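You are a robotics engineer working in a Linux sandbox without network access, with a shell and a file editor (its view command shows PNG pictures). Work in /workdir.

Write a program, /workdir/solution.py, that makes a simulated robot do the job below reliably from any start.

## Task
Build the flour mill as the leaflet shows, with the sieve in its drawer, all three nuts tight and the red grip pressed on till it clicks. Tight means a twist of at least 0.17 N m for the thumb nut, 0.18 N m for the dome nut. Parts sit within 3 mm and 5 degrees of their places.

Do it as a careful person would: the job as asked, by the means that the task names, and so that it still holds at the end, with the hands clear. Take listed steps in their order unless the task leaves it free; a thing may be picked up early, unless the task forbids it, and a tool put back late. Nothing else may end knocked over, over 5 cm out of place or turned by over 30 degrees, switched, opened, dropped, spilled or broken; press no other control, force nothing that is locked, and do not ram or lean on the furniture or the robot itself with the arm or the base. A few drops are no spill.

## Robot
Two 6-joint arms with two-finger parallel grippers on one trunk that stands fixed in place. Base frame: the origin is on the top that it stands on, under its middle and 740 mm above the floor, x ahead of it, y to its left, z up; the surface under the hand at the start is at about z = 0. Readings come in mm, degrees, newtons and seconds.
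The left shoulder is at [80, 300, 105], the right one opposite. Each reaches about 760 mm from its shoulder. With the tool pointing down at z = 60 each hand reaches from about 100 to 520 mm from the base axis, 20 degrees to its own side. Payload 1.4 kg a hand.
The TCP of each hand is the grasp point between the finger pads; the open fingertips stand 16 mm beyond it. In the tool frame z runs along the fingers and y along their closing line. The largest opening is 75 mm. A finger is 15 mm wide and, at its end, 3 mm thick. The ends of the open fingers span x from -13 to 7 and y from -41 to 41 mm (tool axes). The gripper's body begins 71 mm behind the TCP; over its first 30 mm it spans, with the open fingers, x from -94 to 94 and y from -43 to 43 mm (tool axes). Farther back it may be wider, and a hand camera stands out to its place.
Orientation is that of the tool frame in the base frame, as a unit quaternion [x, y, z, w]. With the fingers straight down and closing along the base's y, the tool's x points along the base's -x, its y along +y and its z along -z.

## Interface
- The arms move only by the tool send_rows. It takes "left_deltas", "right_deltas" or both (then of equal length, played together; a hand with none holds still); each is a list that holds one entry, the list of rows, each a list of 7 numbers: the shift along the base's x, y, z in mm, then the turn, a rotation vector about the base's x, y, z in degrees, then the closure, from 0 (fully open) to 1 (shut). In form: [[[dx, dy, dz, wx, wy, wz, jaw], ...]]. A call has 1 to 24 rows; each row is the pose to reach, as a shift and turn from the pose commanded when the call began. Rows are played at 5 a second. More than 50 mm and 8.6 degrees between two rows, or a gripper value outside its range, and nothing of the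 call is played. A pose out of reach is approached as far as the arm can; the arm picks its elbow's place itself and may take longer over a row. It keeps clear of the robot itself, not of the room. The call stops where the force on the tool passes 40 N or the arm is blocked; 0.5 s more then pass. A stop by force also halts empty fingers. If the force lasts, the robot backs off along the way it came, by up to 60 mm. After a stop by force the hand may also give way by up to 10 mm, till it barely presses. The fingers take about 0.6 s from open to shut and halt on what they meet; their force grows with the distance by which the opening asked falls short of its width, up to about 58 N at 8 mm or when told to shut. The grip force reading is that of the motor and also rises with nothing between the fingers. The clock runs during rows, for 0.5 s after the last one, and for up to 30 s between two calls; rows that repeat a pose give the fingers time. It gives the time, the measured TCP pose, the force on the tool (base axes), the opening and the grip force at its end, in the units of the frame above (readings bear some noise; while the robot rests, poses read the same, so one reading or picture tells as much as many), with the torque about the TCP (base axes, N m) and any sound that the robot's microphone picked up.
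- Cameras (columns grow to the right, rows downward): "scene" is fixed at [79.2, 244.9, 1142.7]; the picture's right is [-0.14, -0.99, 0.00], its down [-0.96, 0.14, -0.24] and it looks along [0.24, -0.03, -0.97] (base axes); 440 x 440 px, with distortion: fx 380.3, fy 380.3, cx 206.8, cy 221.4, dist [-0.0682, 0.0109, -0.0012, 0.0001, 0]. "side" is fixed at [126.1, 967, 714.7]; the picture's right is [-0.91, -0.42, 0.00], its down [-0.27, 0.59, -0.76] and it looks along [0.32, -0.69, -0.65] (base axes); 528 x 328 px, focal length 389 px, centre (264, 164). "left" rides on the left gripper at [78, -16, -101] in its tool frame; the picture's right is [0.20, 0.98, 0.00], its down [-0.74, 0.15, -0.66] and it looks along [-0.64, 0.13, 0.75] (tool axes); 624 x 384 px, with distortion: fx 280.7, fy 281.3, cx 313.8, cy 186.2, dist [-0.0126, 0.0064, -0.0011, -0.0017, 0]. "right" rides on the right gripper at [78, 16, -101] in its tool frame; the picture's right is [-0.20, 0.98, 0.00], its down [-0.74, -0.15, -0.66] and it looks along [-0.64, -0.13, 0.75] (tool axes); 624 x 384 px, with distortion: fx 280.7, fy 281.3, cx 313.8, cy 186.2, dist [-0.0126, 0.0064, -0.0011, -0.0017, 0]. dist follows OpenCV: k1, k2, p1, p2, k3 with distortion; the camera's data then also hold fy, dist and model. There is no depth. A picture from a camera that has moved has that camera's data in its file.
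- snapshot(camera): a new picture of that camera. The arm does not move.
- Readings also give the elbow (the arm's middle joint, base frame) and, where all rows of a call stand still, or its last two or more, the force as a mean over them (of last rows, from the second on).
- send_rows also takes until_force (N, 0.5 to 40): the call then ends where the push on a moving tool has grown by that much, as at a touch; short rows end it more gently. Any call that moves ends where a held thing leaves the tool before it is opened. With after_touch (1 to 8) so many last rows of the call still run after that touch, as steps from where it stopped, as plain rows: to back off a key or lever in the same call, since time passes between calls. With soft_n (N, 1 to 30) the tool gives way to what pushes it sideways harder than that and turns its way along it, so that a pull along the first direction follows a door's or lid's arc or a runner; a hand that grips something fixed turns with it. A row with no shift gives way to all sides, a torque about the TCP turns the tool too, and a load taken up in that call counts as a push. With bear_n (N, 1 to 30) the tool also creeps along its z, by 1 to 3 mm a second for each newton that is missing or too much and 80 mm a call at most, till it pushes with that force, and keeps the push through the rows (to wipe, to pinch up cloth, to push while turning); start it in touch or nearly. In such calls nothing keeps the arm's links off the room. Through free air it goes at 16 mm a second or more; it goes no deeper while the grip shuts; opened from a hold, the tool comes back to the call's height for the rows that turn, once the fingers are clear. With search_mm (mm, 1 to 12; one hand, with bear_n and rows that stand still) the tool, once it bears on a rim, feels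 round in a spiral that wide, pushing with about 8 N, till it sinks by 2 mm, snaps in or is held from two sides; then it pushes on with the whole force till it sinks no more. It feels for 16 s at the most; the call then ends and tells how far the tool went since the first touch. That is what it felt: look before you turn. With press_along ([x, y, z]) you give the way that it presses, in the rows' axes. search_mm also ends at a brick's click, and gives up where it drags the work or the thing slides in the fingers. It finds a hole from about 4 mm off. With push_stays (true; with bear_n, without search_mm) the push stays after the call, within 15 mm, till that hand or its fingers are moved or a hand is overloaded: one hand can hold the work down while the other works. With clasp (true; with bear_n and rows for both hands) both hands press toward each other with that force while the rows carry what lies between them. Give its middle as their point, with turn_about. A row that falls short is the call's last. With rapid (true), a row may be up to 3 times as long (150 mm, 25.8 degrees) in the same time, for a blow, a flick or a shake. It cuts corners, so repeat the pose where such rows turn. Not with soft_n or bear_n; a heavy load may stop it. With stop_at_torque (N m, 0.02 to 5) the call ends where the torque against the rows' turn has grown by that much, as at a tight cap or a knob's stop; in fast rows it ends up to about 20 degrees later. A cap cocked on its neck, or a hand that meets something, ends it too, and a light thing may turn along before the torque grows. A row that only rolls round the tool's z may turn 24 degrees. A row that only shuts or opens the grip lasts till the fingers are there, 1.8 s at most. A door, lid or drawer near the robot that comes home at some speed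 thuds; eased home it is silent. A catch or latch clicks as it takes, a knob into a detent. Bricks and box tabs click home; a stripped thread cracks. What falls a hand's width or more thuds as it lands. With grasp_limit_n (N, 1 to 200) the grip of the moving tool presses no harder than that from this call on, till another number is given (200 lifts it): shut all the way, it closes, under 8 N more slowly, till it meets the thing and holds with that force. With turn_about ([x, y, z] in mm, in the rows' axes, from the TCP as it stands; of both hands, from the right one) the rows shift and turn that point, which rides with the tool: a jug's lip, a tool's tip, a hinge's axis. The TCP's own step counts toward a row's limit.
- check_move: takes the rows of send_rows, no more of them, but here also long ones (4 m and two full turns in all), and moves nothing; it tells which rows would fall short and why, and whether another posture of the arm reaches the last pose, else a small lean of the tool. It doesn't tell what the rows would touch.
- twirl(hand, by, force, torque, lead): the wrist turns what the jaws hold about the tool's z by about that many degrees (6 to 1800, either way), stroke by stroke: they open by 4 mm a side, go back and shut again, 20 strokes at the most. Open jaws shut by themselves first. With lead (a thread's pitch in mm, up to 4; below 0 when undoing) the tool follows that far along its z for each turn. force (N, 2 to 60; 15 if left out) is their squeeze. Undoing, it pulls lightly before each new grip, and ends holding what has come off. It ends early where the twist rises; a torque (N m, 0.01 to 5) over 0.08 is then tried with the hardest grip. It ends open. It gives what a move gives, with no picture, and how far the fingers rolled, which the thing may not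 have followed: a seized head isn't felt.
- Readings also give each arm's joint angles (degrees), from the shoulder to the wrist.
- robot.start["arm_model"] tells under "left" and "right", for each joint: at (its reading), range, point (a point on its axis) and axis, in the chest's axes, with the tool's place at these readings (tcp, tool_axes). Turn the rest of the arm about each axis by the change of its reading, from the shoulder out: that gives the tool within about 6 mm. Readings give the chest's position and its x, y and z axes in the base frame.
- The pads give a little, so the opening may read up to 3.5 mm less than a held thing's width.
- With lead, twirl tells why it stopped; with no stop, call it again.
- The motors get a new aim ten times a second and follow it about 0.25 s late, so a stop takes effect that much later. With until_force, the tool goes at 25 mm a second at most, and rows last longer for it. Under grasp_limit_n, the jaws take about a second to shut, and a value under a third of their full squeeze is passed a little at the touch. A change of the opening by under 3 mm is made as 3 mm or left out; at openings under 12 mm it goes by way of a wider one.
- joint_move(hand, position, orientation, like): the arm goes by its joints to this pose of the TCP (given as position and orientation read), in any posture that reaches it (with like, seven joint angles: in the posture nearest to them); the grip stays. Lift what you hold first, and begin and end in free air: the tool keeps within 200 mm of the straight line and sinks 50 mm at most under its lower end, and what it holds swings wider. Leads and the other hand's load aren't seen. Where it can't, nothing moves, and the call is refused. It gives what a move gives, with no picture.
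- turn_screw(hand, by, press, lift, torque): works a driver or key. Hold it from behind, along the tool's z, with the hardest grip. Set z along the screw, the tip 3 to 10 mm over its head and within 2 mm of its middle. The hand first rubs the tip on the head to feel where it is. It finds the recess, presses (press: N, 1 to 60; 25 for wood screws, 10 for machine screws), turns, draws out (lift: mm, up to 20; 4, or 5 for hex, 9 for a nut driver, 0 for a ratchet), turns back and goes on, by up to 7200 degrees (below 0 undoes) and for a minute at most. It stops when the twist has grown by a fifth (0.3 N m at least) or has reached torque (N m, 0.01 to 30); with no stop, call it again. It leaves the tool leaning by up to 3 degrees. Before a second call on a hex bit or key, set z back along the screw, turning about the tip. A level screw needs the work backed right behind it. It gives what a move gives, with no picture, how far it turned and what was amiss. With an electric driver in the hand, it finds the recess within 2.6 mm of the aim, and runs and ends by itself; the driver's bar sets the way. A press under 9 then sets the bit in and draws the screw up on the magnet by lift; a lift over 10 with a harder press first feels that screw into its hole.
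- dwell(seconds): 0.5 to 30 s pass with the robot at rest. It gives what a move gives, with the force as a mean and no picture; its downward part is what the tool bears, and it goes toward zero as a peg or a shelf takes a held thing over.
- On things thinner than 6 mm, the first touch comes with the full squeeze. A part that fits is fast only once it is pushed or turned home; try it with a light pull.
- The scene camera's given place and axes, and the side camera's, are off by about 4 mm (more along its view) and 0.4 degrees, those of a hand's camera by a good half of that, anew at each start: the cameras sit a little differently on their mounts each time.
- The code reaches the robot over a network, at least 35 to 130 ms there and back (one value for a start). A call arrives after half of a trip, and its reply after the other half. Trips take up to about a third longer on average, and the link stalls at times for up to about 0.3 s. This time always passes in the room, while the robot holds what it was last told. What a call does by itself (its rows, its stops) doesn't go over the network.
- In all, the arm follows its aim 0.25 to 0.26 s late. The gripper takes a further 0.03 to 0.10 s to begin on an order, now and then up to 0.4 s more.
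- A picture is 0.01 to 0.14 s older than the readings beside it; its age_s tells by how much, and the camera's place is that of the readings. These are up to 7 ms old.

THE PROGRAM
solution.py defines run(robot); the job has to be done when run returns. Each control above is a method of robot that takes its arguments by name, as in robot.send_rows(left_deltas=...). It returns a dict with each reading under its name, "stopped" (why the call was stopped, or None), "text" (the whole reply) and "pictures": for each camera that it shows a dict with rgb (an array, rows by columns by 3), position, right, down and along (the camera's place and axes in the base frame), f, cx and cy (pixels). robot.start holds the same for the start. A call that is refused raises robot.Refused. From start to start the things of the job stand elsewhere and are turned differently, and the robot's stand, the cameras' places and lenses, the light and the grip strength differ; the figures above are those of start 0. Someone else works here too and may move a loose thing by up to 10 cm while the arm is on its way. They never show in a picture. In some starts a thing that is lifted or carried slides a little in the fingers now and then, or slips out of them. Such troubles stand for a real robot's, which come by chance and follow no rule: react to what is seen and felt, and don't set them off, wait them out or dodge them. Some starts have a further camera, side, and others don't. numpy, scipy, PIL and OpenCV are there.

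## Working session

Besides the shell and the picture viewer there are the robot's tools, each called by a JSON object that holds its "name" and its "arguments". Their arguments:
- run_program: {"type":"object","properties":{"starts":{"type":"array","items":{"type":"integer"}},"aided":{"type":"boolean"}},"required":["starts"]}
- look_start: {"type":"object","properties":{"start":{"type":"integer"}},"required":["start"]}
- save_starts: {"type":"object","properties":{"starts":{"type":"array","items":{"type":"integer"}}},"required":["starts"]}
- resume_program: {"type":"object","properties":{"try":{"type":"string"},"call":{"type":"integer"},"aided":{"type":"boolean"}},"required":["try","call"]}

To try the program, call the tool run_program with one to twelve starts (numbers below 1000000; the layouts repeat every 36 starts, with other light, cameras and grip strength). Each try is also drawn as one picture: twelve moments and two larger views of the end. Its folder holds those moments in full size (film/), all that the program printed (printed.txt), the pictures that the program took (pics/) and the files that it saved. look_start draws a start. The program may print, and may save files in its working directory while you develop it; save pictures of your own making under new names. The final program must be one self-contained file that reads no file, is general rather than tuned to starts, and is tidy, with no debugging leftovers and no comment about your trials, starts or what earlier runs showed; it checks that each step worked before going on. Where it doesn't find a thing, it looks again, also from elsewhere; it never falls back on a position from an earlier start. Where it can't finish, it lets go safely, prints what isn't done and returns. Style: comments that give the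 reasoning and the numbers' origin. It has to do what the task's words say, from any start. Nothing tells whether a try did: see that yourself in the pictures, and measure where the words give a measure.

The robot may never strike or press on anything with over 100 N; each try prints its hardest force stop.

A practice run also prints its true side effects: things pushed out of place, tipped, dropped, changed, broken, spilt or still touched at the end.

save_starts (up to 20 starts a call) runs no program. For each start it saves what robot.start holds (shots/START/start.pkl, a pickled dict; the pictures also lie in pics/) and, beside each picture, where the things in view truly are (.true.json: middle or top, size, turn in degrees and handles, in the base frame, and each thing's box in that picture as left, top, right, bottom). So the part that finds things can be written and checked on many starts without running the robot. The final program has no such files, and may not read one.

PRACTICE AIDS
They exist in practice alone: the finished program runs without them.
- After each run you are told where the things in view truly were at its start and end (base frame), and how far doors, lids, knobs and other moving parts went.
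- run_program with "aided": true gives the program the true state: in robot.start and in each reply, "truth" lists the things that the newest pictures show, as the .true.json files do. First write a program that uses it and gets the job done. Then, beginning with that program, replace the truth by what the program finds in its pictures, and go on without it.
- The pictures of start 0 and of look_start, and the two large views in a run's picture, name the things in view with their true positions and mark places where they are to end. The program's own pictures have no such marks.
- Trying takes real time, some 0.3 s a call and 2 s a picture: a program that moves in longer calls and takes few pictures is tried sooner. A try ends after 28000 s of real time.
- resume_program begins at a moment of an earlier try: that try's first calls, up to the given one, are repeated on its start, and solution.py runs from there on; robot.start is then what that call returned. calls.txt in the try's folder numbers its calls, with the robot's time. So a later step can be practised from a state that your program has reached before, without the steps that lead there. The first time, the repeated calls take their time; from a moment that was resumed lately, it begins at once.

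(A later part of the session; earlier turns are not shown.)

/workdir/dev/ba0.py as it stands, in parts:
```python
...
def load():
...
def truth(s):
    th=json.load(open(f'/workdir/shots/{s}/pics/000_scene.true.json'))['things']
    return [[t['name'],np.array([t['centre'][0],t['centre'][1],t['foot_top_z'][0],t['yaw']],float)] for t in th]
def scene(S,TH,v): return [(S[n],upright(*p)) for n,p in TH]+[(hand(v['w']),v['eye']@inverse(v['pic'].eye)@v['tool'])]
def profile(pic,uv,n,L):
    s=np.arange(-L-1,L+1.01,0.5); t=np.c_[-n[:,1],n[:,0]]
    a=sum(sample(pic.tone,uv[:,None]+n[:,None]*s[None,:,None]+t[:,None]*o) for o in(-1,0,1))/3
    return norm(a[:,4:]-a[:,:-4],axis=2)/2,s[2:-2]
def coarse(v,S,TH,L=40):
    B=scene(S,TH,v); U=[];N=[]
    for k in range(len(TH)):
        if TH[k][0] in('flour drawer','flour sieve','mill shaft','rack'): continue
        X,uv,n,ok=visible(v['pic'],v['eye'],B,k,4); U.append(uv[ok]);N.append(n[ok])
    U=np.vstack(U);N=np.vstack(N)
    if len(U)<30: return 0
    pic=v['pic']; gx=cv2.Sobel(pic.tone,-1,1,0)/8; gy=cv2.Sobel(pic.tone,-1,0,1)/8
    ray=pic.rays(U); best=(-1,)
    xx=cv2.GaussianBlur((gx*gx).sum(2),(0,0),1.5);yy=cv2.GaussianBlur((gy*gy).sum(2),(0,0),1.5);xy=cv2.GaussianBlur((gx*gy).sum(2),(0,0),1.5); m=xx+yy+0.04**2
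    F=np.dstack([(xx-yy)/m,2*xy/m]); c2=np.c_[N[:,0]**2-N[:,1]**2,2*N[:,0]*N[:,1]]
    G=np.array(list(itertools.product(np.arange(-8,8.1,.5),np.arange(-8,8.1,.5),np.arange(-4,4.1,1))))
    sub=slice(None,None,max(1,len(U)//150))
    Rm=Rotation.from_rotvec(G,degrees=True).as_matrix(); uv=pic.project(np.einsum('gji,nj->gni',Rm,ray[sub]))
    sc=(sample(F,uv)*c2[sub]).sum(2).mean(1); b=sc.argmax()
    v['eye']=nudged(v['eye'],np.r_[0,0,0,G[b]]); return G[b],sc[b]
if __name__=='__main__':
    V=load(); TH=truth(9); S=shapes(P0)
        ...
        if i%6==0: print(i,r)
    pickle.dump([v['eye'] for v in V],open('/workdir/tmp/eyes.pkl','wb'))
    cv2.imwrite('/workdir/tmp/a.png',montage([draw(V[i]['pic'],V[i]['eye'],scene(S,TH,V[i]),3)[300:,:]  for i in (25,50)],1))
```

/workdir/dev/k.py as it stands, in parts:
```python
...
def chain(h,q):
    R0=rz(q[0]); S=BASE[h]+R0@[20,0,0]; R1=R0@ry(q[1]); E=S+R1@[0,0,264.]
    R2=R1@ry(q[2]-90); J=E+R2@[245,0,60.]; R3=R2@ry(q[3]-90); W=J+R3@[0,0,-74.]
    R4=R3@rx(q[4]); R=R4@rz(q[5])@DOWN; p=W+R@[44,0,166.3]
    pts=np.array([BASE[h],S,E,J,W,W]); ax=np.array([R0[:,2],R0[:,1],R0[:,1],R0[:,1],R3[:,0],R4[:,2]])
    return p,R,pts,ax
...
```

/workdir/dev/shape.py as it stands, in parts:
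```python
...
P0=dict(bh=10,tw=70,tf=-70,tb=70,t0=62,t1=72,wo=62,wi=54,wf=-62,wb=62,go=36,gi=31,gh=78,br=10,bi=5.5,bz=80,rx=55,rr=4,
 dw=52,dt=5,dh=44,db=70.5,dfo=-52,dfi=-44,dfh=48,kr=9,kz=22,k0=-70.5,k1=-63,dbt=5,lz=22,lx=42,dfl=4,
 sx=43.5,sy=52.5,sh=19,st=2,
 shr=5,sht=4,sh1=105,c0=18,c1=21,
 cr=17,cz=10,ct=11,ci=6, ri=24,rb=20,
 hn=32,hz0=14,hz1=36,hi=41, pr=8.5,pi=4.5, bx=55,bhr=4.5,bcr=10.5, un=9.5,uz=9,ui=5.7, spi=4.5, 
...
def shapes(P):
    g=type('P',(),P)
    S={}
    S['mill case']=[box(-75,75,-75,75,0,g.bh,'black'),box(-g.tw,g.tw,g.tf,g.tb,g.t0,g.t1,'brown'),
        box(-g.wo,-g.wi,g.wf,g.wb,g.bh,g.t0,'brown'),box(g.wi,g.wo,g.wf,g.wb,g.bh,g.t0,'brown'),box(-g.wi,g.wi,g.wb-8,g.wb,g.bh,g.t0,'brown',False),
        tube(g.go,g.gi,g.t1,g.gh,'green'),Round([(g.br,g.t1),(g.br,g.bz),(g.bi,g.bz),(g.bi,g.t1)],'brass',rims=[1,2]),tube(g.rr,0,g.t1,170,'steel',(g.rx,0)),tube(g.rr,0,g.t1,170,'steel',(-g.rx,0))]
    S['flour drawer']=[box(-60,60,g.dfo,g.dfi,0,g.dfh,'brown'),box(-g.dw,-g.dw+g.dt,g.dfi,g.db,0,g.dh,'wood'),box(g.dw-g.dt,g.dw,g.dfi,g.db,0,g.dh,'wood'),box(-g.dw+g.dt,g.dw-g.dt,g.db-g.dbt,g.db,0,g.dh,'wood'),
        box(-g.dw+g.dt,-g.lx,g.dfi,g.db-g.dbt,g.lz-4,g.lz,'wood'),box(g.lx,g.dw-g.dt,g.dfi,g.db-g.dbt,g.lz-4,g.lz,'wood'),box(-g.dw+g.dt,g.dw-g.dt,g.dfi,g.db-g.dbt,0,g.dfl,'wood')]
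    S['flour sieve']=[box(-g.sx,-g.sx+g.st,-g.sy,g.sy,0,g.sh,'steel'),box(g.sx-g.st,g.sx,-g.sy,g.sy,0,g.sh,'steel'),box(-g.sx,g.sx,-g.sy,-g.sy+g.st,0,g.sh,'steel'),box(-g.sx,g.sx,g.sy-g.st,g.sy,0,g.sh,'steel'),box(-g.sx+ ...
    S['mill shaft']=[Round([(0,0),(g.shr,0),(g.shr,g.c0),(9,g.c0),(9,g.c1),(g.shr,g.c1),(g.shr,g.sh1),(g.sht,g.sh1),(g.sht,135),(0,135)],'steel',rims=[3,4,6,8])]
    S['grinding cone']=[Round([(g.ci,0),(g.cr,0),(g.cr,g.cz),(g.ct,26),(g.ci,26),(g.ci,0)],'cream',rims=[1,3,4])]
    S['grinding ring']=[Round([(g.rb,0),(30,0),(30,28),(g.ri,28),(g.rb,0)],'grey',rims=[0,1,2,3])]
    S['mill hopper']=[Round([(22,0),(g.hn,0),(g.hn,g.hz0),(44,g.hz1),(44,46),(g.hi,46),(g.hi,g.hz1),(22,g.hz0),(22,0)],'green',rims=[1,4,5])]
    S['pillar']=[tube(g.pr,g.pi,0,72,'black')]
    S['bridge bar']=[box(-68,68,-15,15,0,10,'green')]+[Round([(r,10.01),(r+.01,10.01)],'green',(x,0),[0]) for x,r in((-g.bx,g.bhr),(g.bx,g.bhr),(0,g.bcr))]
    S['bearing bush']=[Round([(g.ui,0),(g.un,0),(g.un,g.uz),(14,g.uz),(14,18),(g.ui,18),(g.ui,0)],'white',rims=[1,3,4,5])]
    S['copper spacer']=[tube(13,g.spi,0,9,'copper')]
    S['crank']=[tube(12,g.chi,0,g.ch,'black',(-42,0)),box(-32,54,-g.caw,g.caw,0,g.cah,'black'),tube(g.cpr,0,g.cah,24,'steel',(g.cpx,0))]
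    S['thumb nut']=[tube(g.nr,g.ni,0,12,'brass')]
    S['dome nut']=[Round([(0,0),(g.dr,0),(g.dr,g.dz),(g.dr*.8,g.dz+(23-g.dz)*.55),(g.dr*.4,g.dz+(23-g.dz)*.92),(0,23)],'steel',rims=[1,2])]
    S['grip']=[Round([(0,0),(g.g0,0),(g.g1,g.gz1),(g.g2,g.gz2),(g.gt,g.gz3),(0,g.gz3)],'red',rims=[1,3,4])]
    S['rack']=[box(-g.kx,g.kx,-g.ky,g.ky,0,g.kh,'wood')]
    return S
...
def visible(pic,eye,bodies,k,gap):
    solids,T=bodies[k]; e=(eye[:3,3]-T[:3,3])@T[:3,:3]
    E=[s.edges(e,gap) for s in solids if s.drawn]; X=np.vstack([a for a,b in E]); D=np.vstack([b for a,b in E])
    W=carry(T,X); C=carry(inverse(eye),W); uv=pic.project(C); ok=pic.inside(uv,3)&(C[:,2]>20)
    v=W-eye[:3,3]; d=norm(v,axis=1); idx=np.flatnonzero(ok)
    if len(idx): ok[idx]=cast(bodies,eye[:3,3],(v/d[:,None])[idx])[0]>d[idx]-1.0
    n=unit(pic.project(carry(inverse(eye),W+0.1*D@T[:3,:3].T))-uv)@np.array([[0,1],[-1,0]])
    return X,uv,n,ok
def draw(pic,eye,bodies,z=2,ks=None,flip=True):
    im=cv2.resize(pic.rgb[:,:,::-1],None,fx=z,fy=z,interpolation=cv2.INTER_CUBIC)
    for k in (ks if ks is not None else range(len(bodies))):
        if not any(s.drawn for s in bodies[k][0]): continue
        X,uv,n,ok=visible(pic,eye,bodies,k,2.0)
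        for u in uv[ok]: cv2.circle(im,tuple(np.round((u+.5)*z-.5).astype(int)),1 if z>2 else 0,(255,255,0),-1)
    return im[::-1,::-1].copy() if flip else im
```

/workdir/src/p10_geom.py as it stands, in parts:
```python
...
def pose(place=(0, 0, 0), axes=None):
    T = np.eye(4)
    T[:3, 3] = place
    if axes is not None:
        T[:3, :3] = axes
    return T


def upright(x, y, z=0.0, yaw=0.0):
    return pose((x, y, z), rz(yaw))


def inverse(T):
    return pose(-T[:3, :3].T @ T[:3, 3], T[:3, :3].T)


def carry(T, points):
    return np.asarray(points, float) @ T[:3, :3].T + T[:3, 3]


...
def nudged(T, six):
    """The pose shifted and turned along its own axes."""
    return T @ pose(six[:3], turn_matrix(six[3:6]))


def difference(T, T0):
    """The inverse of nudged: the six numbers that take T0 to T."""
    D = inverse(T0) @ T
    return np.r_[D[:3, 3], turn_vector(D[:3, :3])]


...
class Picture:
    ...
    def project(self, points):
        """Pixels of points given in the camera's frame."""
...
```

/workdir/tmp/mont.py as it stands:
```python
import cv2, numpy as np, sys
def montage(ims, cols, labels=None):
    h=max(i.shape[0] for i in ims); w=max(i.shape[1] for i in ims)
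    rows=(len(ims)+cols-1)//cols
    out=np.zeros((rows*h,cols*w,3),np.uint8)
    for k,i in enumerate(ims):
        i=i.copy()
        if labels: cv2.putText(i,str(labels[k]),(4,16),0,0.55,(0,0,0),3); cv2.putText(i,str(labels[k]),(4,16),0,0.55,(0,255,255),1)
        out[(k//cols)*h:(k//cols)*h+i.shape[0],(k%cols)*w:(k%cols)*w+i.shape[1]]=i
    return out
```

View /workdir/tmp/a.png

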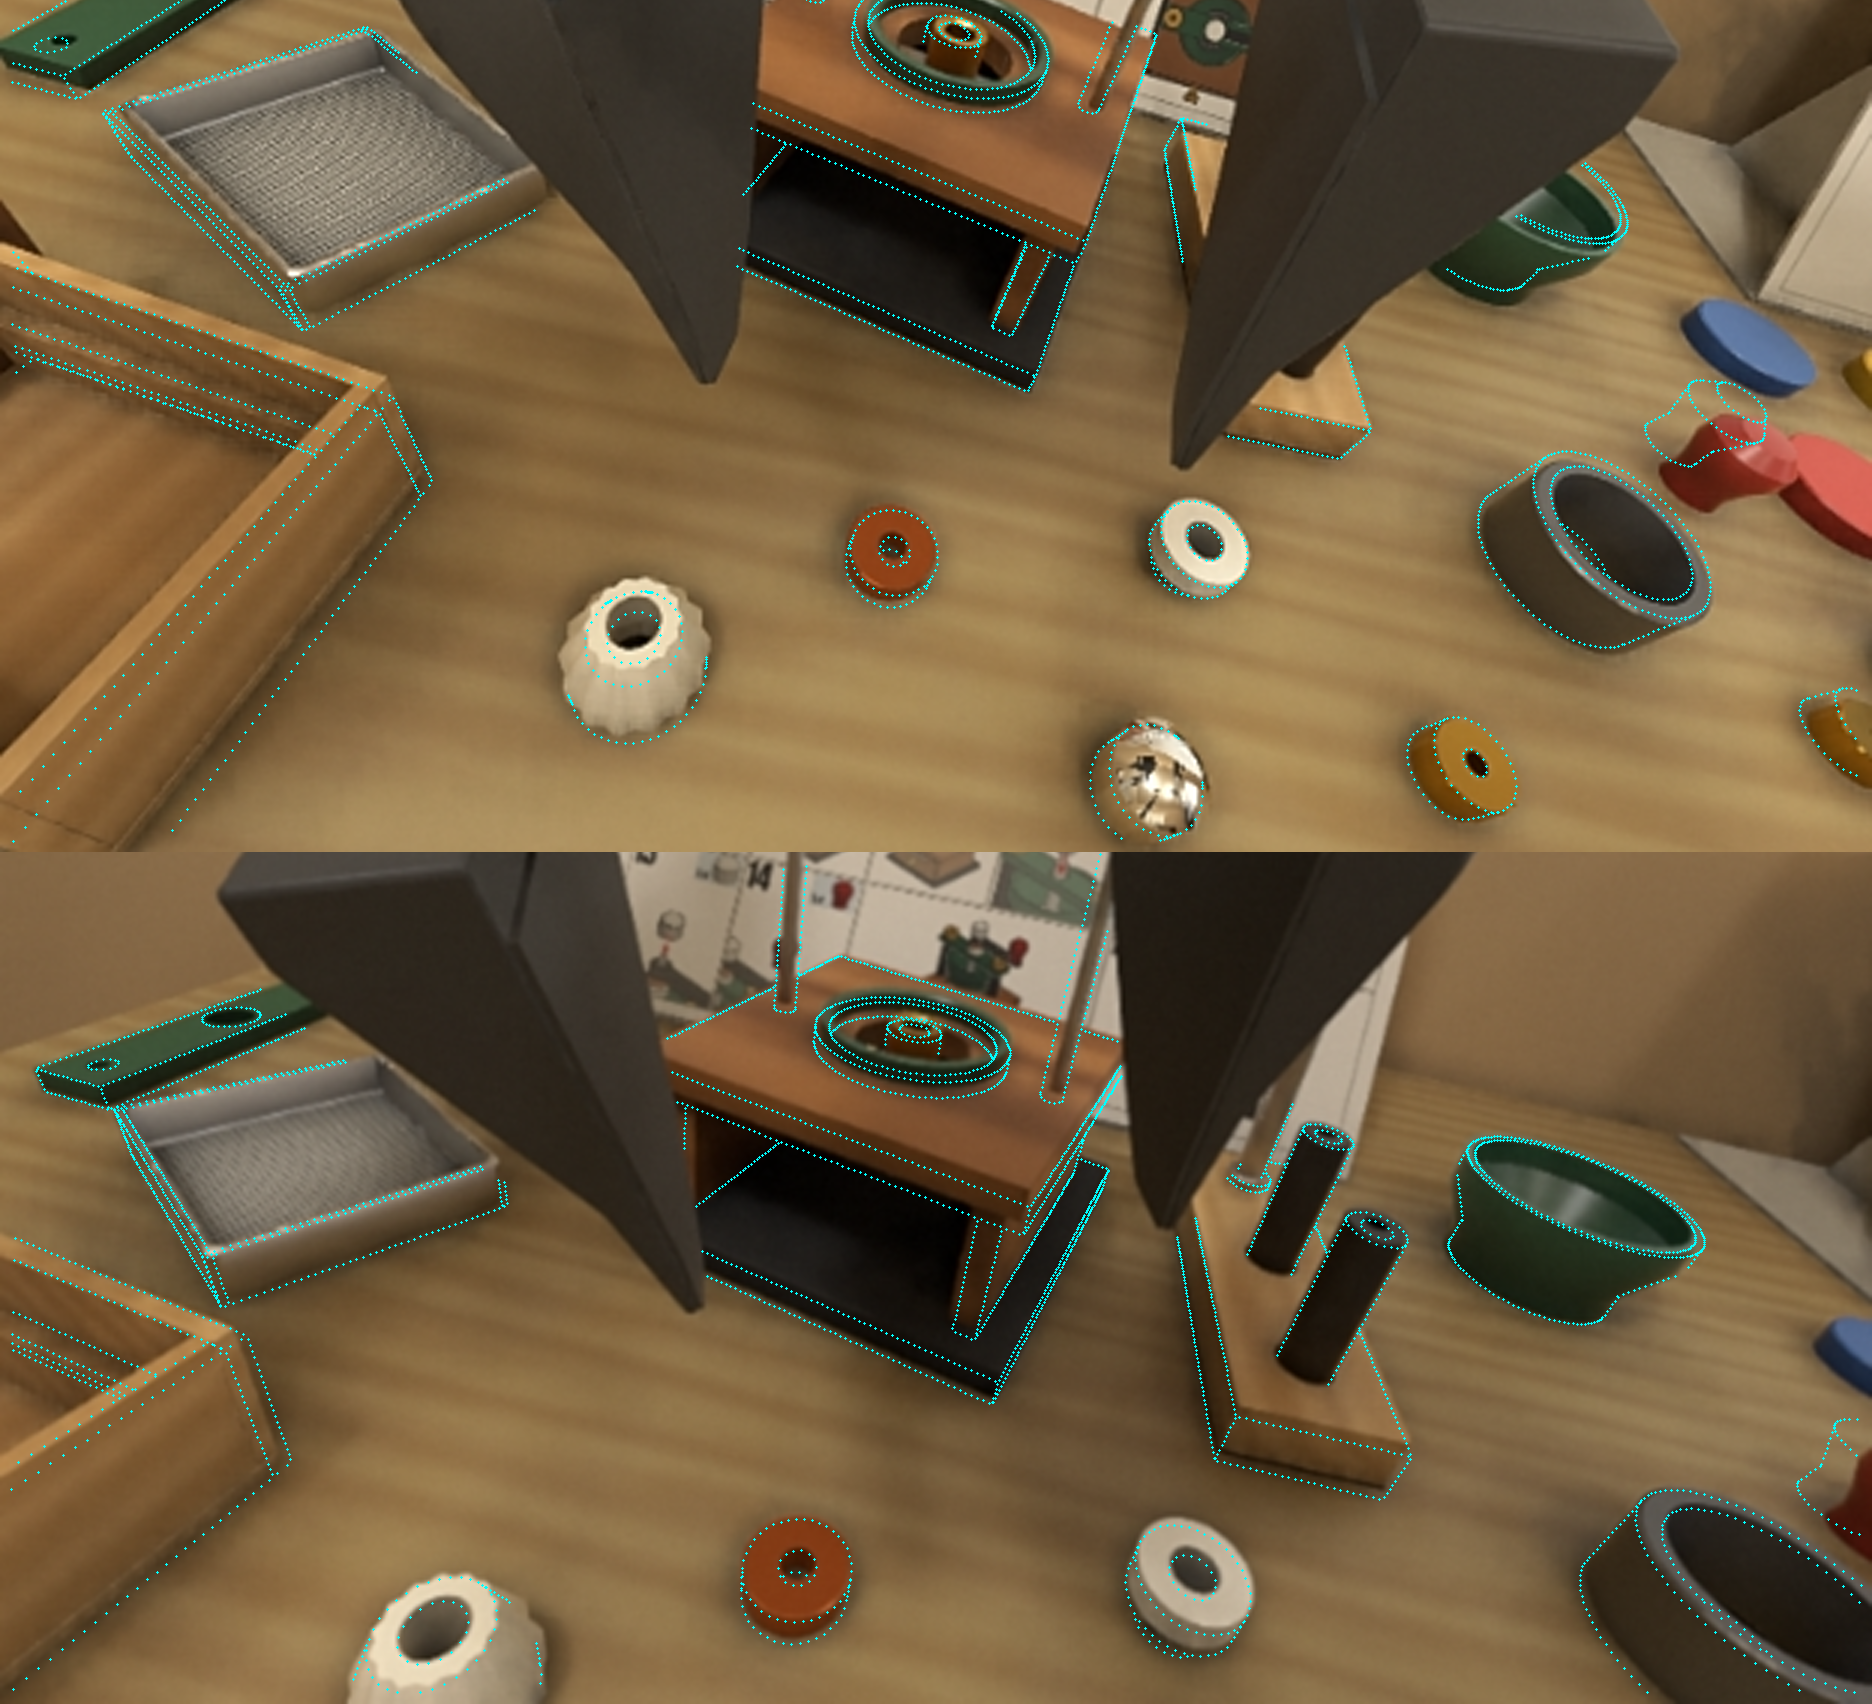

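```bash
cd /workdir; cat > dev/ba1.py <<'E'
from ba0 import *
import sys
def match(pic,uv,n,L):
    g,s=profile(pic,uv,n,L)
    sc=g*np.exp(-0.5*(s/(0.6*L))**2); pk=np.zeros_like(g,bool); pk[:,1:-1]=(g[:,1:-1]>=g[:,2:])&(g[:,1:-1]>g[:,:-2])
    j=np.where(pk,sc,0).argmax(1).clip(1,len(s)-2); i=np.arange(len(j)); a,b,c=g[i,j-1],g[i,j],g[i,j+1]
    off=s[j]+0.25*(a-c)/np.minimum(a-2*b+c,-1e-6); w=pk[i,j]*b**2/(b**2+0.08**2)
    return np.where(pk[i,j],off,0),w
def edges(solids,e,gap):
    E=[s.edges(e,gap) for s in solids if s.drawn]; return np.vstack([a for a,b in E])
def ba(V,TH,TH0,P,Ls,fixed=()):
    keys=[k for k in P if k not in fixed]; gap=3.037
    for L in Ls:
        S=shapes(P); SP={k:shapes({**P,k:P[k]+0.002}) for k in keys}
        e0=np.array([200,130,170.]); dep={n:[k for k in keys if (lambda a,b:a.shape!=b.shape or np.abs(a-b).max()>1e-7)(edges(S[n],e0,gap),edges(SP[k][n],e0,gap))] for n in S}
        nP=len(keys); nT=4*len(TH); N=nP+nT+6*len(V); H=np.zeros((N,N)); b=np.zeros(N); tot=[]
        for vi,v in enumerate(V):
            B=scene(S,TH,v); pic=v['pic']; eye=v['eye']; v['n']=0; oc=nP+nT+6*vi
            for k,(name,tp) in enumerate(TH):
                X,uv,n,ok=visible(pic,eye,B,k,gap)
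                if ok.sum()<3: continue
                off,w=match(pic,uv[ok],n[ok],L); n=n[ok]; uv=uv[ok]; T=B[k][1]; e=(eye[:3,3]-T[:3,3])@T[:3,:3]
                f=lambda E,T,X:((pic.project(carry(inverse(E)@T,X))-uv)*n).sum(1)
                cols=[];J=[]
                for a in range(6): J.append(f(nudged(eye,np.eye(6)[a]*.01),T,X[ok])/.01); cols.append(oc+a)
                for a in range(4): J.append(f(eye,upright(*(tp+np.eye(4)[a]*.01)),X[ok])/.01 if a<3 or name in('mill case','flour drawer','flour sieve','bridge bar','crank','rack') else 0*off); cols.append(nP+4*k+a)
                for key in dep[name]:
                    X2=edges(SP[key][name],e,gap)
                    if X2.shape==X.shape: J.append(f(eye,T,X2[ok])/.002); cols.append(keys.index(key))
                J=np.array(J).T; w=w/(1+(off/(0.25*L))**2)
                H[np.ix_(cols,cols)]+=J.T@(J*w[:,None]); b[cols]+=J.T@(w*off); tot.append(np.c_[off,w]); v['n']+=w.sum()
            v['H']=H[oc:oc+6,oc:oc+6].copy()
            pr=np.array([1/15**2]*3+[1/4**2]*3); H[oc:oc+6,oc:oc+6]+=np.diag(pr); b[oc:oc+6]-=pr*difference(eye,pic.eye)
        H[:nP,:nP]+=np.eye(nP)*2
        for k,(name,tp) in enumerate(TH):
            pr=np.array([30,30,1000,10.]) if name not in('rack','grip') else np.array([.01,.01,1000,.01]); o=nP+4*k
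            H[o:o+4,o:o+4]+=np.diag(pr); b[o:o+4]-=pr*(tp-TH0[k][1])
        d=np.linalg.solve(H,b); tot=np.vstack(tot); print(L,np.sqrt((tot[:,0]**2*tot[:,1]).sum()/tot[:,1].sum()),tot[:,1].mean(),flush=True)
        d[:nP+nT]*=1.4
        for i,k in enumerate(keys): P[k]+=d[i]
        for k in range(len(TH)): TH[k][1]=TH[k][1]+d[nP+4*k:nP+4*k+4]
        for vi,v in enumerate(V): v['eye']=nudged(v['eye'],1.4*d[nP+nT+6*vi:nP+nT+6*vi+6])
def restore():
    V=load(); st=pickle.load(open('/workdir/tmp/ba.pkl','rb'))
    for v,(e,H,n) in zip(V,st['v']): v['eye']=e; v['H']=H; v['n']=n
    return V,st['TH'],st['TH0'],st['P']
def store(V,TH,TH0,P):
    pickle.dump(dict(v=[(v['eye'],v.get('H'),v.get('n',0)) for v in V],TH=TH,TH0=TH0,P=P),open('/workdir/tmp/ba.pkl','wb'))
    print({k:round(float(x),1) for k,x in P.items()}); print([(a[0],(a[1]-b[1]).round(1).tolist()) for a,b in zip(TH,TH0)])
if __name__=='__main__':
    V=load()
    for v,e in zip(V,pickle.load(open('/workdir/tmp/eyes.pkl','rb'))): v['eye']=e
    TH0=truth(9)+[['rack',np.array([417,-110,0,-86.])],['grip',np.array([374,-304,0,0.])]]; TH=[[n,p.copy()] for n,p in TH0]
    P=dict(P0); P.update(t0=61,t1=74,tf=-69,kr=9,dh=46)
    ba(V,TH,TH0,P,[8,8,6,6,5,4,4,3,3,3,2,2,2]); store(V,TH,TH0,P); S=shapes(P)
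    cv2.imwrite('/workdir/tmp/a.png',montage([draw(V[i]['pic'],V[i]['eye'],scene(S,TH,V[i]),3)[400:,300:1400]  for i in (25,74,81,99)],2))
E
export PYTHONPATH=$PYTHONPATH:/workdir/tmp:/workdir/dev:/workdir/src OMP_NUM_THREADS=1; time timeout 550 python3 dev/ba1.py
```

```text
8 1.5551215197357688 0.5095318754495036
8 1.185450480992959 0.6107048515653137
6 0.8466909406121504 0.6151048735846596
6 0.9292416186348141 0.5619399855222016
5 0.7932872722731358 0.5453633008887899
4 0.6687460935121528 0.5175418206287793
4 0.6626017554751461 0.5202258745742709
3 0.5445661608357045 0.47233251390232533
3 0.5400687538056266 0.4746060731266772
3 0.5371879286097381 0.4759551687886645
2 0.4135659169727518 0.39771549304516424
2 0.4082509351581393 0.40090838069897716
2 0.4048226396475912 0.40318816988913947
{'bh': 10.8, 'tw': 67.9, 'tf': -68.5, 'tb': 67.2, 't0': 62.1, 't1': 74.0, 'wo': 61.6, 'wi': 51.2, 'wf': -61.9, 'wb': 61.8, 'go': 34.7, 'gi': 30.1, 'gh': 81.3, 'br': 10.1, 'bi': 4.9, 'bz': 81.6, 'rx': 56.1, 'rr': 2.8, 'dw': 49.7, 'dt': 5.3, 'dh': 46.1, 'db': 69.8, 'dfo': -52.0, 'dfi': -42.1, 'dfh': 47.5, 'kr': 9.0, 'kz': 22.0, 'k0': -70.5, 'k1': -63.0, 'dbt': 4.9, 'lz': 24.1, 'lx': 38.7, 'dfl': 4.0, 'sx': 42.4, 'sy': 52.8, 'sh': 17.9, 'st': 0.0, 'shr': 5.8, 'sht': 4.0, 'sh1': 102.7, 'c0': 21.0, 'c1': 21.0, 'cr': 17.6, 'cz': 10.8, 'ct': 10.8, 'ci': 5.9, 'ri': 23.6, 'rb': 20.3, 'hn': 32.9, 'hz0': 11.5, 'hz1': 34.2, 'hi': 40.5, 'pr': 8.5, 'pi': 2.8, 'bx': 56.2, 'bhr': 3.4, 'bcr': 8.5, 'un': 7.1, 'uz': 8.7, 'ui': 5.8, 'spi': 3.8, 'ch': 9.8, 'caw': 7.5, 'cah': 1.0, 'cpx': 42.5, 'cpr': 4.1, 'chi': 3.9, 'nr': 11.7, 'ni': 2.7, 'dz': 15.1, 'dr': 11.9, 'g0': 11.0, 'g1': 10.4, 'gz1': 6.4, 'g2': 15.6, 'gz2': 30.9, 'gt': 15.5, 'gz3': 31.0, 'kx': 26.2, 'ky': 82.2, 'kh': 21.1}
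[('mill case', [0.6, -0.4, 0.1, -0.0]), ('flour drawer', [-0.1, 0.0, -0.0, 0.4]), ('flour sieve', [0.1, 0.5, -0.1, 0.3]), ('mill shaft', [-0.0, 0.1, 0.0, 0.0]), ('grinding cone', [-0.5, -0.1, 0.1, 0.0]), ('grinding ring', [-0.1, -0.8, 0.0, 0.0]), ('mill hopper', [0.0, 0.0, -0.0, 0.0]), ('pillar', [0.0, -0.1, -0.0, 0.0]), ('pillar', [-0.1, 0.0, -0.0, 0.0]), ('bridge bar', [-0.1, 0.1, -0.1, 0.1]), ('bearing bush', [0.2, -0.0, 0.0, 0.0]), ('copper spacer', [-0.4, 0.5, -0.0, 0.0]), ('crank', [0.7, 0.8, 0.1, -0.2]), ('thumb nut', [0.1, 0.2, 0.0, 0.0]), ('thumb nut', [-0.2, -0.6, 0.0, 0.0]), ('dome nut', [-0.0, -0.3, -0.0, 0.0]), ('rack', [-0.2, -0.0, -0.1, 0.2]), ('grip', [0.5, -1.4, 0.0, 0.0])]
real	3m28.207s
user	3m26.394s
sys	0m0.867s
```

View /workdir/tmp/a.png

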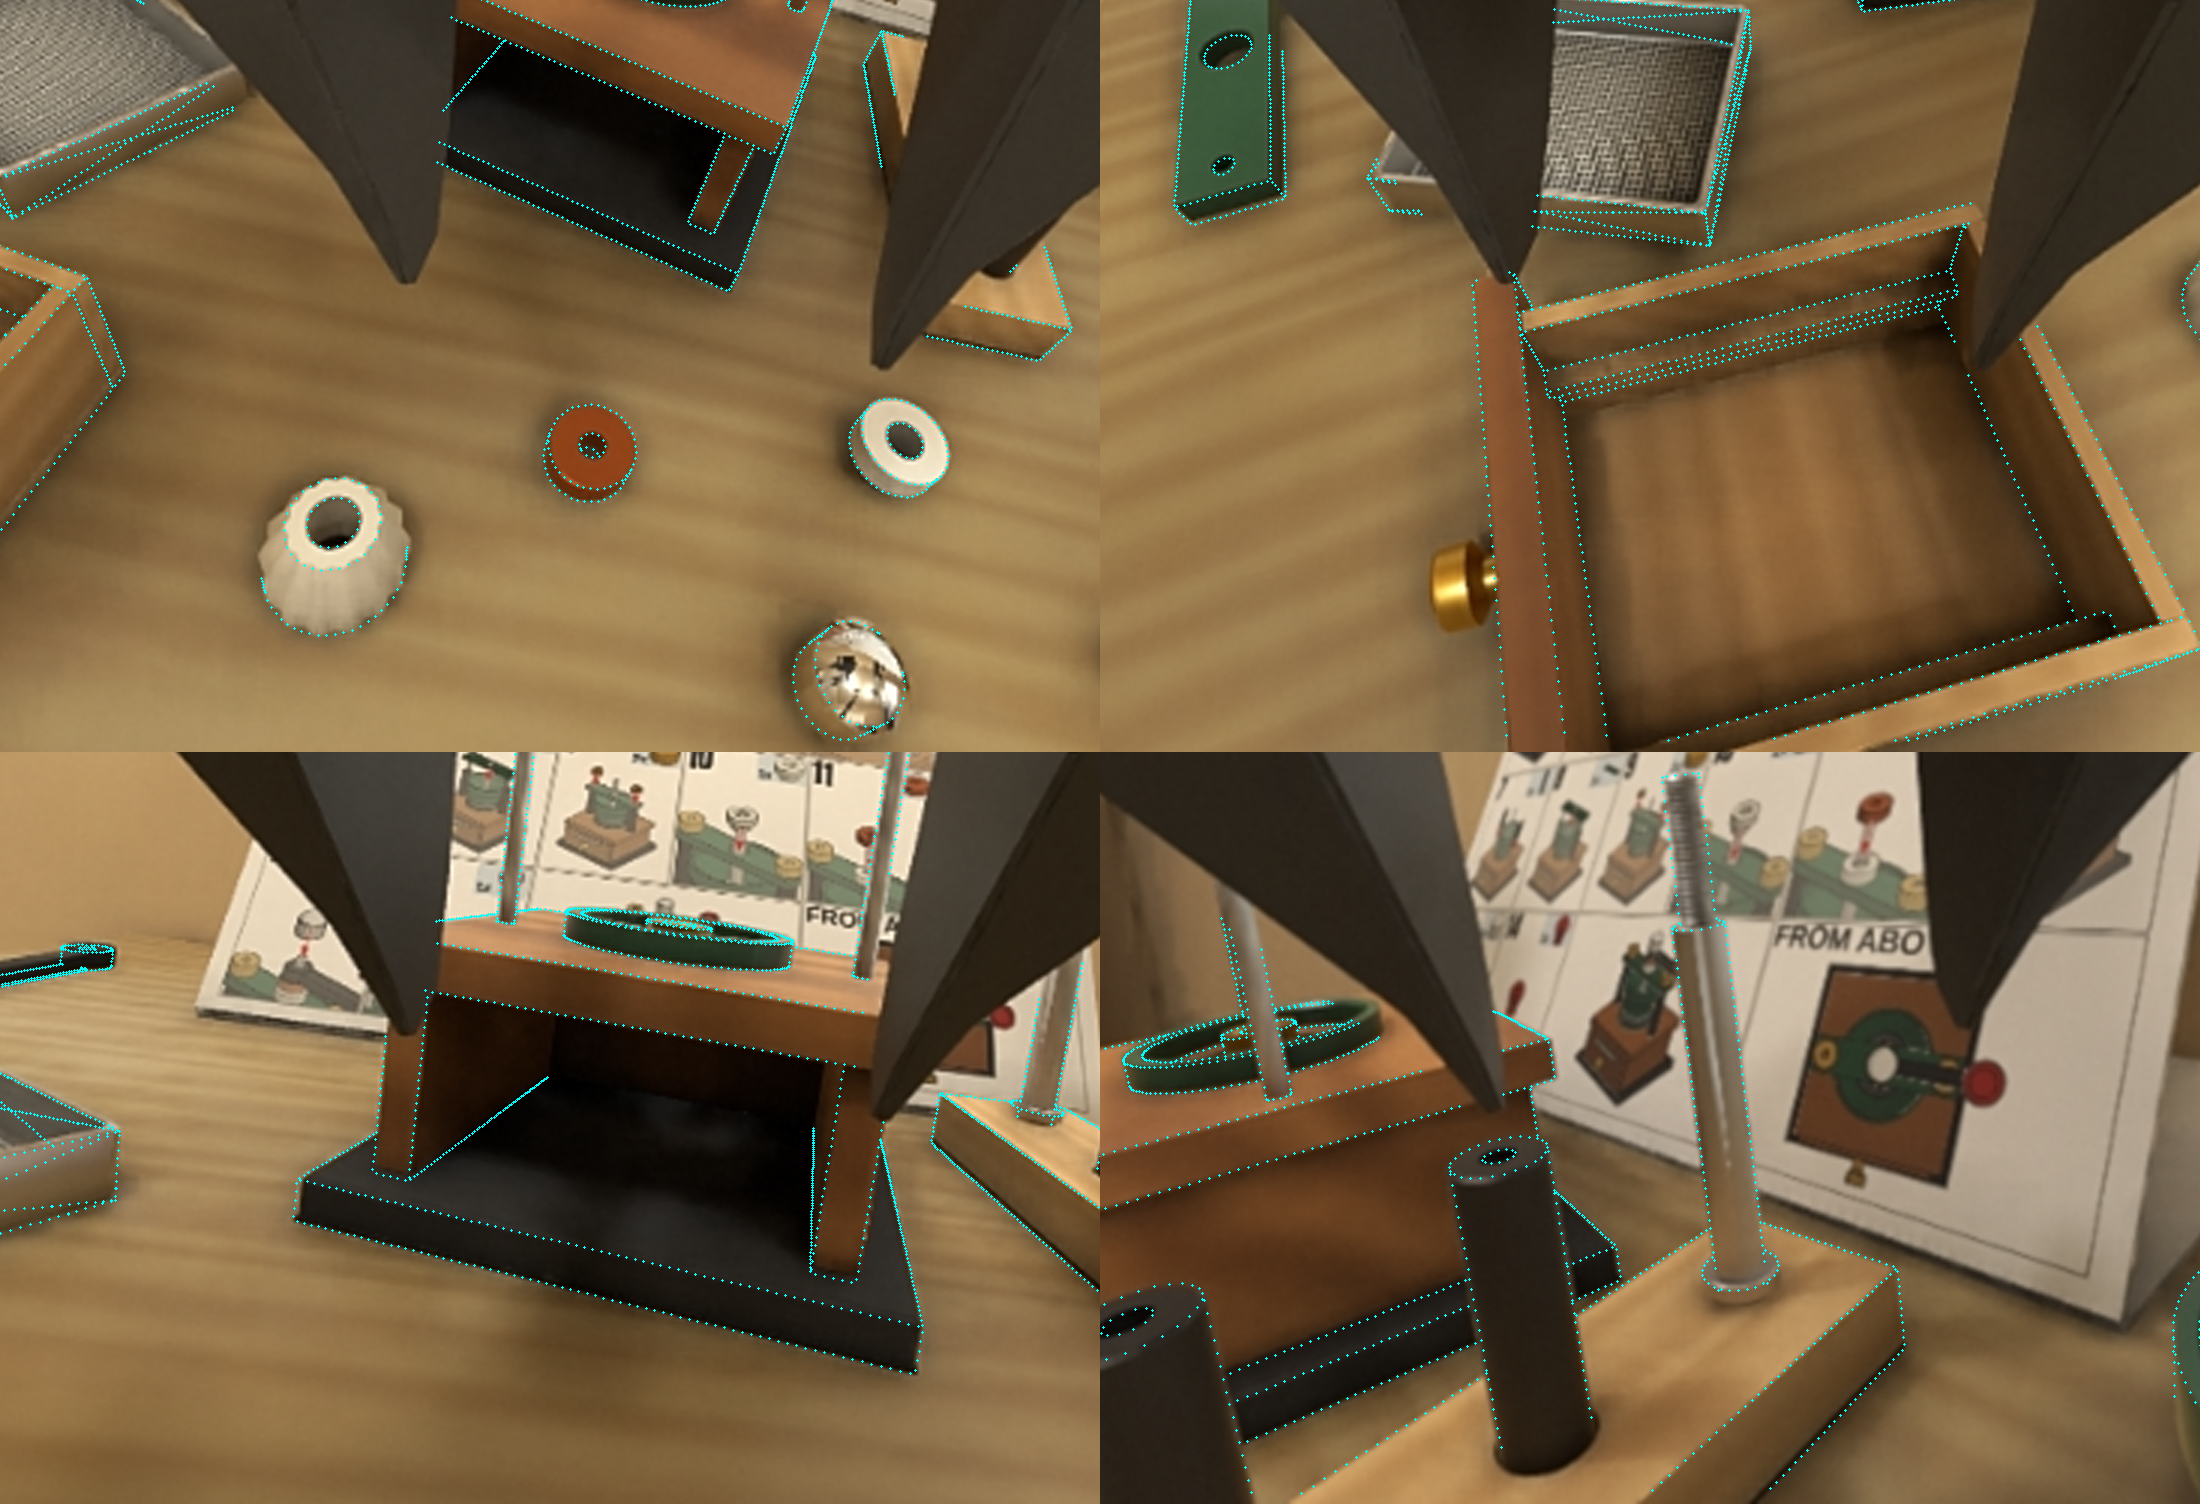

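```bash
cd /workdir; cat > dev/err.py <<'E'
from ba1 import *
from scipy.optimize import least_squares
V,TH,TH0,P=restore()
D=[]
for v in V:
    if v['n']>150:
        C=np.linalg.inv(v['H']+np.eye(6)*1e-6)
        if np.sqrt(np.trace(C[:3,:3]))<1.6: D.append(dict(h=v['h'],q=v['q'],eye=v['eye'],nom=v['pic'].eye,H=v['H'],qprev=v['qprev'],tool=v['tool'],f=v['f']))
pickle.dump(D,open('/workdir/tmp/D.pkl','wb'))
E
cat > dev/err2.py <<'E'
from p10_geom import *
import pickle,k as K
from scipy.optimize import least_squares
D=pickle.load(open('/workdir/tmp/D.pkl','rb'))
def torque(h,q):
    p,R,pts,ax=K.chain(h,q); S,E,J,W=pts[1:5]
    M=[(1.47,(S+E)/2,2),(0.98,E+(J-E)*.5,3),(0.47,(J+W)/2,4),(0.4,W,5),(0.75,W+R@[5,0,70],6)]
    return np.array([sum(np.cross(c-pts[j],[0,0,-9.81e-3*m])@ax[j] for m,c,l in M if l>j) for j in range(6)])
for h in K.BASE:
    d=[x for x in D if x['h']==h]; M0=np.mean([inverse(x['tool'])@x['nom'] for x in d],0); M0=pose(M0[:3,3],Rotation.from_matrix(M0[:3,:3]).as_matrix())
    print(h,len(d),M0.round(4).tolist())
    for x in d:
        T=x['nom']@inverse(M0); x['q']=K.ik(h,T[:3,3],T[:3,:3]); x['tau']=torque(h,x['q'])
    def res(z,mode):
        r=[]
        for x in d:
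            dq=z[:6]+(z[12:18]*x['tau'] if mode>0 else 0)+(z[18:24]*np.tanh(x['tau']/0.03) if mode>1 else 0)+(z[24:30]*np.sign(x['q']-x['qprev']) if mode>2 else 0)
            p,R=K.fk(h,x['q']+dq); r.append(difference(x['eye'],nudged(pose(p,R)@M0,z[6:12])))
        return np.array(r)
    for mode in range(4):
        s=least_squares(lambda z:np.r_[(res(z,mode)*[1,1,1,5,5,5]).ravel(),z*0.1,z[6:12]*[.4,.4,.4,4,4,4]],np.zeros(30),loss='soft_l1')
        print(mode,np.median(np.abs(res(s.x,mode)),0)*1.48,'\n',s.x.reshape(5,6)[:2+mode])
        if mode==1: z=s.x
    for x in d[::3]:
        T=x['eye']@inverse(nudged(M0,z[6:12])); print(x['q'].round(0),x['tau'].round(2),(K.ik(h,T[:3,3],T[:3,:3])-x['q']).round(1),np.sign(x['q']-x['qprev']).astype(int))
E
export PYTHONPATH=$PYTHONPATH:/workdir/tmp:/workdir/dev:/workdir/src OMP_NUM_THREADS=1; python3 dev/err.py; timeout 300 python3 dev/err2.py
```

```text
left 42 [[0.2043, -0.7384, -0.6426, 77.8781], [0.9789, 0.1544, 0.1338, -16.1505], [0.0004, -0.6564, 0.7544, -100.6911], [0.0, 0.0, 0.0, 1.0]]
0 [1.71 1.76 2.59 0.41 0.24 0.44] 
 [[-1.98 -1.3   1.89 -2.97  2.22 -0.26]
 [-0.69  3.18 -1.37  0.08  0.46  0.38]]
1 [1.5  1.21 2.51 0.35 0.25 0.48] 
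 [[-2.04 -1.9   1.77 -2.88  2.26 -0.23]
 [-0.49  2.33 -0.68  0.03  0.45  0.35]
 [ 0.    0.09 -0.02  0.55  0.35  5.41]]
2 [1.66 1.23 2.5  0.38 0.24 0.43] 
 [[-2.04 -0.96  0.91 -2.95  2.26 -0.23]
 [-0.49  2.41 -0.76  0.05  0.45  0.35]
 [-0.    0.09 -0.02  0.36 -0.53  0.06]
 [ 0.   -0.96  0.91  0.12  0.12  0.24]]
3 [1.46 1.14 2.48 0.4  0.2  0.48] 
 [[-2.05 -0.91  0.77 -3.01  2.28 -0.21]
 [-0.53  2.65 -1.    0.07  0.42  0.34]
 [ 0.    0.08  0.04  0.29 -0.55  0.05]
 [-0.   -0.91  0.77  0.13  0.1   0.07]
 [-0.1   0.07  0.02  0.   -0.03 -0.07]]
[-52. -11.  97.  74.   3. -58.] [ 0.    3.87  5.46  0.49 -0.06  0.01] [-3.  -1.   0.9 -1.9  2.8  0.8] [-1 -1  1  1  1 -1]
[-43.  -8. 112.  64.  -4. -70.] [ 0.    4.32  5.54  0.32 -0.    0.01] [-2.5 -1.1  1.  -2.   2.4  0.2] [ 1 -1  1  1 -1 -1]
[-63.  14.  86.  65. -11.  -0.] [ 0.    7.65  5.55  0.34  0.1  -0.01] [-2.1 -0.9  1.8 -3.4  2.7  0. ] [-1 -1  1 -1 -1 -1]
[-44.  -9. 111.  50. -10. -23.] [0.   4.52 5.93 0.71 0.07 0.  ] [-2.1 -1.5  1.6 -2.5  2.6 -0.3] [-1 -1 -1 -1 -1 -1]
[-43.  -3.  88.  77.  -2.  51.] [ 0.    4.93  5.39  0.46  0.04 -0.01] [-2.3 -1.9  1.8 -2.4  2.4  0.4] [-1  1 -1 -1  1  1]
[-31.  -1. 111.  62. -13.  53.] [ 0.    5.21  5.4   0.2   0.14 -0.01] [-2.  -2.7  2.8 -3.3  2.1 -0.2] [ 1 -1  1  1 -1  1]
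[-65.   7.  97.  60.   6. -28.] [ 0.    6.64  5.62  0.39 -0.07  0.01] [-2.1 -0.4  0.9 -2.3  2.4  0. ] [-1  1  1 -1  1 -1]
[-35.   3.  99.  67. -30. -61.] [ 0.    5.92  5.48  0.26  0.23 -0.  ] [-2.1 -1.7  1.9 -3.2  2.4  0. ] [ 1 -1  1 -1 -1 -1]
[-50.   6.  96.  60. -16. -38.] [ 0.    6.5   5.66  0.44  0.11 -0.  ] [-2.1 -1.1  1.6 -2.9  2.6 -0. ] [-1 -1  1 -1 -1 -1]
[-65.   9.  90.  58.  -9. -15.] [ 0.    7.16  5.76  0.56  0.07 -0.  ] [-2.2 -0.6  1.4 -3.   2.9 -0.2] [-1 -1  1 -1 -1 -1]
[ 8. 30. 83. 68. -0.  0.] [ 0.    9.42  5.1  -0.05  0.   -0.  ] [-1.2 -0.7  1.3 -1.7  2.7 -0.6] [ 1 -1  1 -1 -1 -1]
[-20.   1. 115.  59.  19.  77.] [ 0.    5.42  5.21  0.12 -0.14 -0.  ] [-1.8 -2.8  3.1 -2.9  2.1 -0.7] [ 1  1  1 -1 -1  1]
[-44. -26. 126.  82.  20.  96.] [ 0.    1.38  5.15 -0.05 -0.14  0.  ] [-2.6 -0.3  0.5 -1.6  1.9  0.9] [-1  1 -1  1  1  1]
[-56.  37.  75.  77.   1.   0.] [ 0.   10.08  4.88 -0.28 -0.    0.  ] [-1.6 -1.1  2.3 -3.7  1.7 -0.5] [ 1  1 -1  1 -1 -1]
right 49 [[-0.2022, -0.739, -0.6426, 77.808], [0.9793, -0.153, -0.1322, 15.9459], [-0.0007, -0.656, 0.7547, -99.9113], [0.0, 0.0, 0.0, 1.0]]
0 [0.65 1.11 0.63 0.2  0.22 0.24] 
 [[ 0.37 -0.4   0.65 -0.56 -0.95  0.35]
 [ 1.82  1.4  -1.61  0.03 -0.13 -0.17]]
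1 [0.95 0.95 0.65 0.18 0.24 0.19] 
 [[ 0.39 -0.67 -0.15 -0.37 -0.97  0.34]
 [ 1.6   0.51 -0.88 -0.06 -0.11 -0.15]
 [ 0.    0.05  0.1   0.37  0.39  3.  ]]
2 [0.91 0.97 0.7  0.17 0.25 0.2 ] 
 [[ 0.4  -0.33 -0.06 -0.39 -0.97  0.34]
 [ 1.59  0.57 -0.97 -0.05 -0.11 -0.15]
 [ 0.    0.05  0.1   0.28  0.17 -0.06]
 [-0.   -0.33 -0.06  0.05  0.04  0.13]]
3 [1.   0.98 0.72 0.15 0.19 0.17] 
 [[ 0.39 -0.32  0.04 -0.43 -0.97  0.34]
 [ 1.63  0.71 -1.12 -0.05 -0.12 -0.16]
 [ 0.    0.05  0.07  0.23  0.22 -0.01]
 [-0.   -0.32  0.04  0.06  0.01  0.11]
 [-0.05 -0.01 -0.02 -0.04 -0.03 -0.01]]
[-27. -18. 113.  78.  31. 106.] [ 0.    2.66  5.36  0.2  -0.24 -0.01] [-0.2 -0.4  0.1  0.2 -0.4  1. ] [-1 -1  1  1  1  1]
[ 32.  -8. 107.  58.  23.  42.] [ 0.    4.58  5.76  0.55 -0.16  0.  ] [ 0.6 -0.3  0.3 -0.1 -1.2  0.3] [-1 -1  1 -1  1 -1]
[ 47. -25. 125.  62.  -6.  59.] [ 0.    1.95  5.65  0.44  0.08 -0.01] [ 0.6 -0.2  0.3 -0.2 -1.   0.1] [-1 -1  1  1 -1  1]
[ 55.  -9. 115.  55.  -9. -26.] [0.   4.3  5.69 0.47 0.06 0.  ] [ 0.7 -0.3  0.6 -0.3 -1.4 -0.1] [ 1  1 -1  1 -1 -1]
[ 42.   1. 101.  78.  -7.  33.] [ 0.    5.3   5.18 -0.04  0.08 -0.  ] [ 0.5 -0.2  0.1 -0.1 -0.8  0.1] [-1 -1  1 -1 -1  1]
[ 50. -13. 122.  43.   2.  -6.] [ 0.    3.93  5.9   0.7  -0.02  0.  ] [ 0.7 -0.2  0.3 -0.  -1.2  0.3] [-1  1  1 -1  1  1]
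[ 32. -21. 102.  78.  10.  79.] [ 0.    2.32  5.36  0.55 -0.05 -0.01] [ 0.7 -0.2 -0.1  0.1 -1.2 -0. ] [ 1 -1 -1  1 -1 -1]
[ 25.   7.  98.  79.  14. -16.] [ 0.    6.18  5.06 -0.16 -0.14  0.01] [ 0.3 -0.6  0.6 -0.6 -0.8  0.4] [-1 -1  1  1  1  1]
[ 54.  13.  92.  81. -10. -16.] [ 0.    6.98  5.03 -0.19  0.08 -0.01] [ 0.7 -0.3  0.5 -0.6 -0.9 -0.1] [ 1  1 -1  1 -1 -1]
[ 19. -10. 105.  74.  33.  73.] [ 0.    3.93  5.42  0.26 -0.25 -0.  ] [ 0.5 -0.5  0.4 -0.3 -1.   0.3] [-1 -1  1 -1  1  1]
[ -3.   0. 122.  58.  -0.   0.] [ 0.    4.96  4.89 -0.05  0.   -0.  ] [-0.1 -0.9  0.7 -0.3 -0.3  0.8] [-1  1  1 -1  1  1]
[ 12. -28. 144.  30.   8.  12.] [ 0.    1.91  5.93  0.83 -0.05 -0.  ] [ 0.1 -1.1  0.7 -0.1 -0.6  0.7] [-1  1  1 -1  1  1]
[47. 31. 84. 76. -0. -0.] [ 0.    9.24  4.84 -0.29  0.   -0.  ] [ 0.5 -0.2  0.5 -0.7 -1.1  0. ] [-1  1 -1  1  1  1]
[  2. -18. 140.  17.  -0.  -0.] [0.   3.25 5.92 0.96 0.   0.  ] [-0.  -1.1  0.8 -0.1 -0.4  0.6] [ 1  1  1 -1 -1 -1]
[20. 14. 87. 47. 14. 21.] [ 0.    8.12  5.99  0.77 -0.1   0.  ] [ 0.2 -0.5  0.5 -0.1 -0.9  0.4] [ 1 -1  1 -1  1  1]
[ 21. -16.  94.  79.  45.  59.] [ 0.    2.83  5.22  0.53 -0.31  0.  ] [ 0.5 -0.8  0.4 -0.4 -1.3 -0.2] [-1  1 -1  1  1  1]
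[ 21. -16.  94.  79.  45.  59.] [ 0.    2.83  5.22  0.53 -0.31  0.  ] [ 0.7 -0.7  0.3 -0.4 -1.4 -0.3] [-1  1 -1  1  1  1]
```

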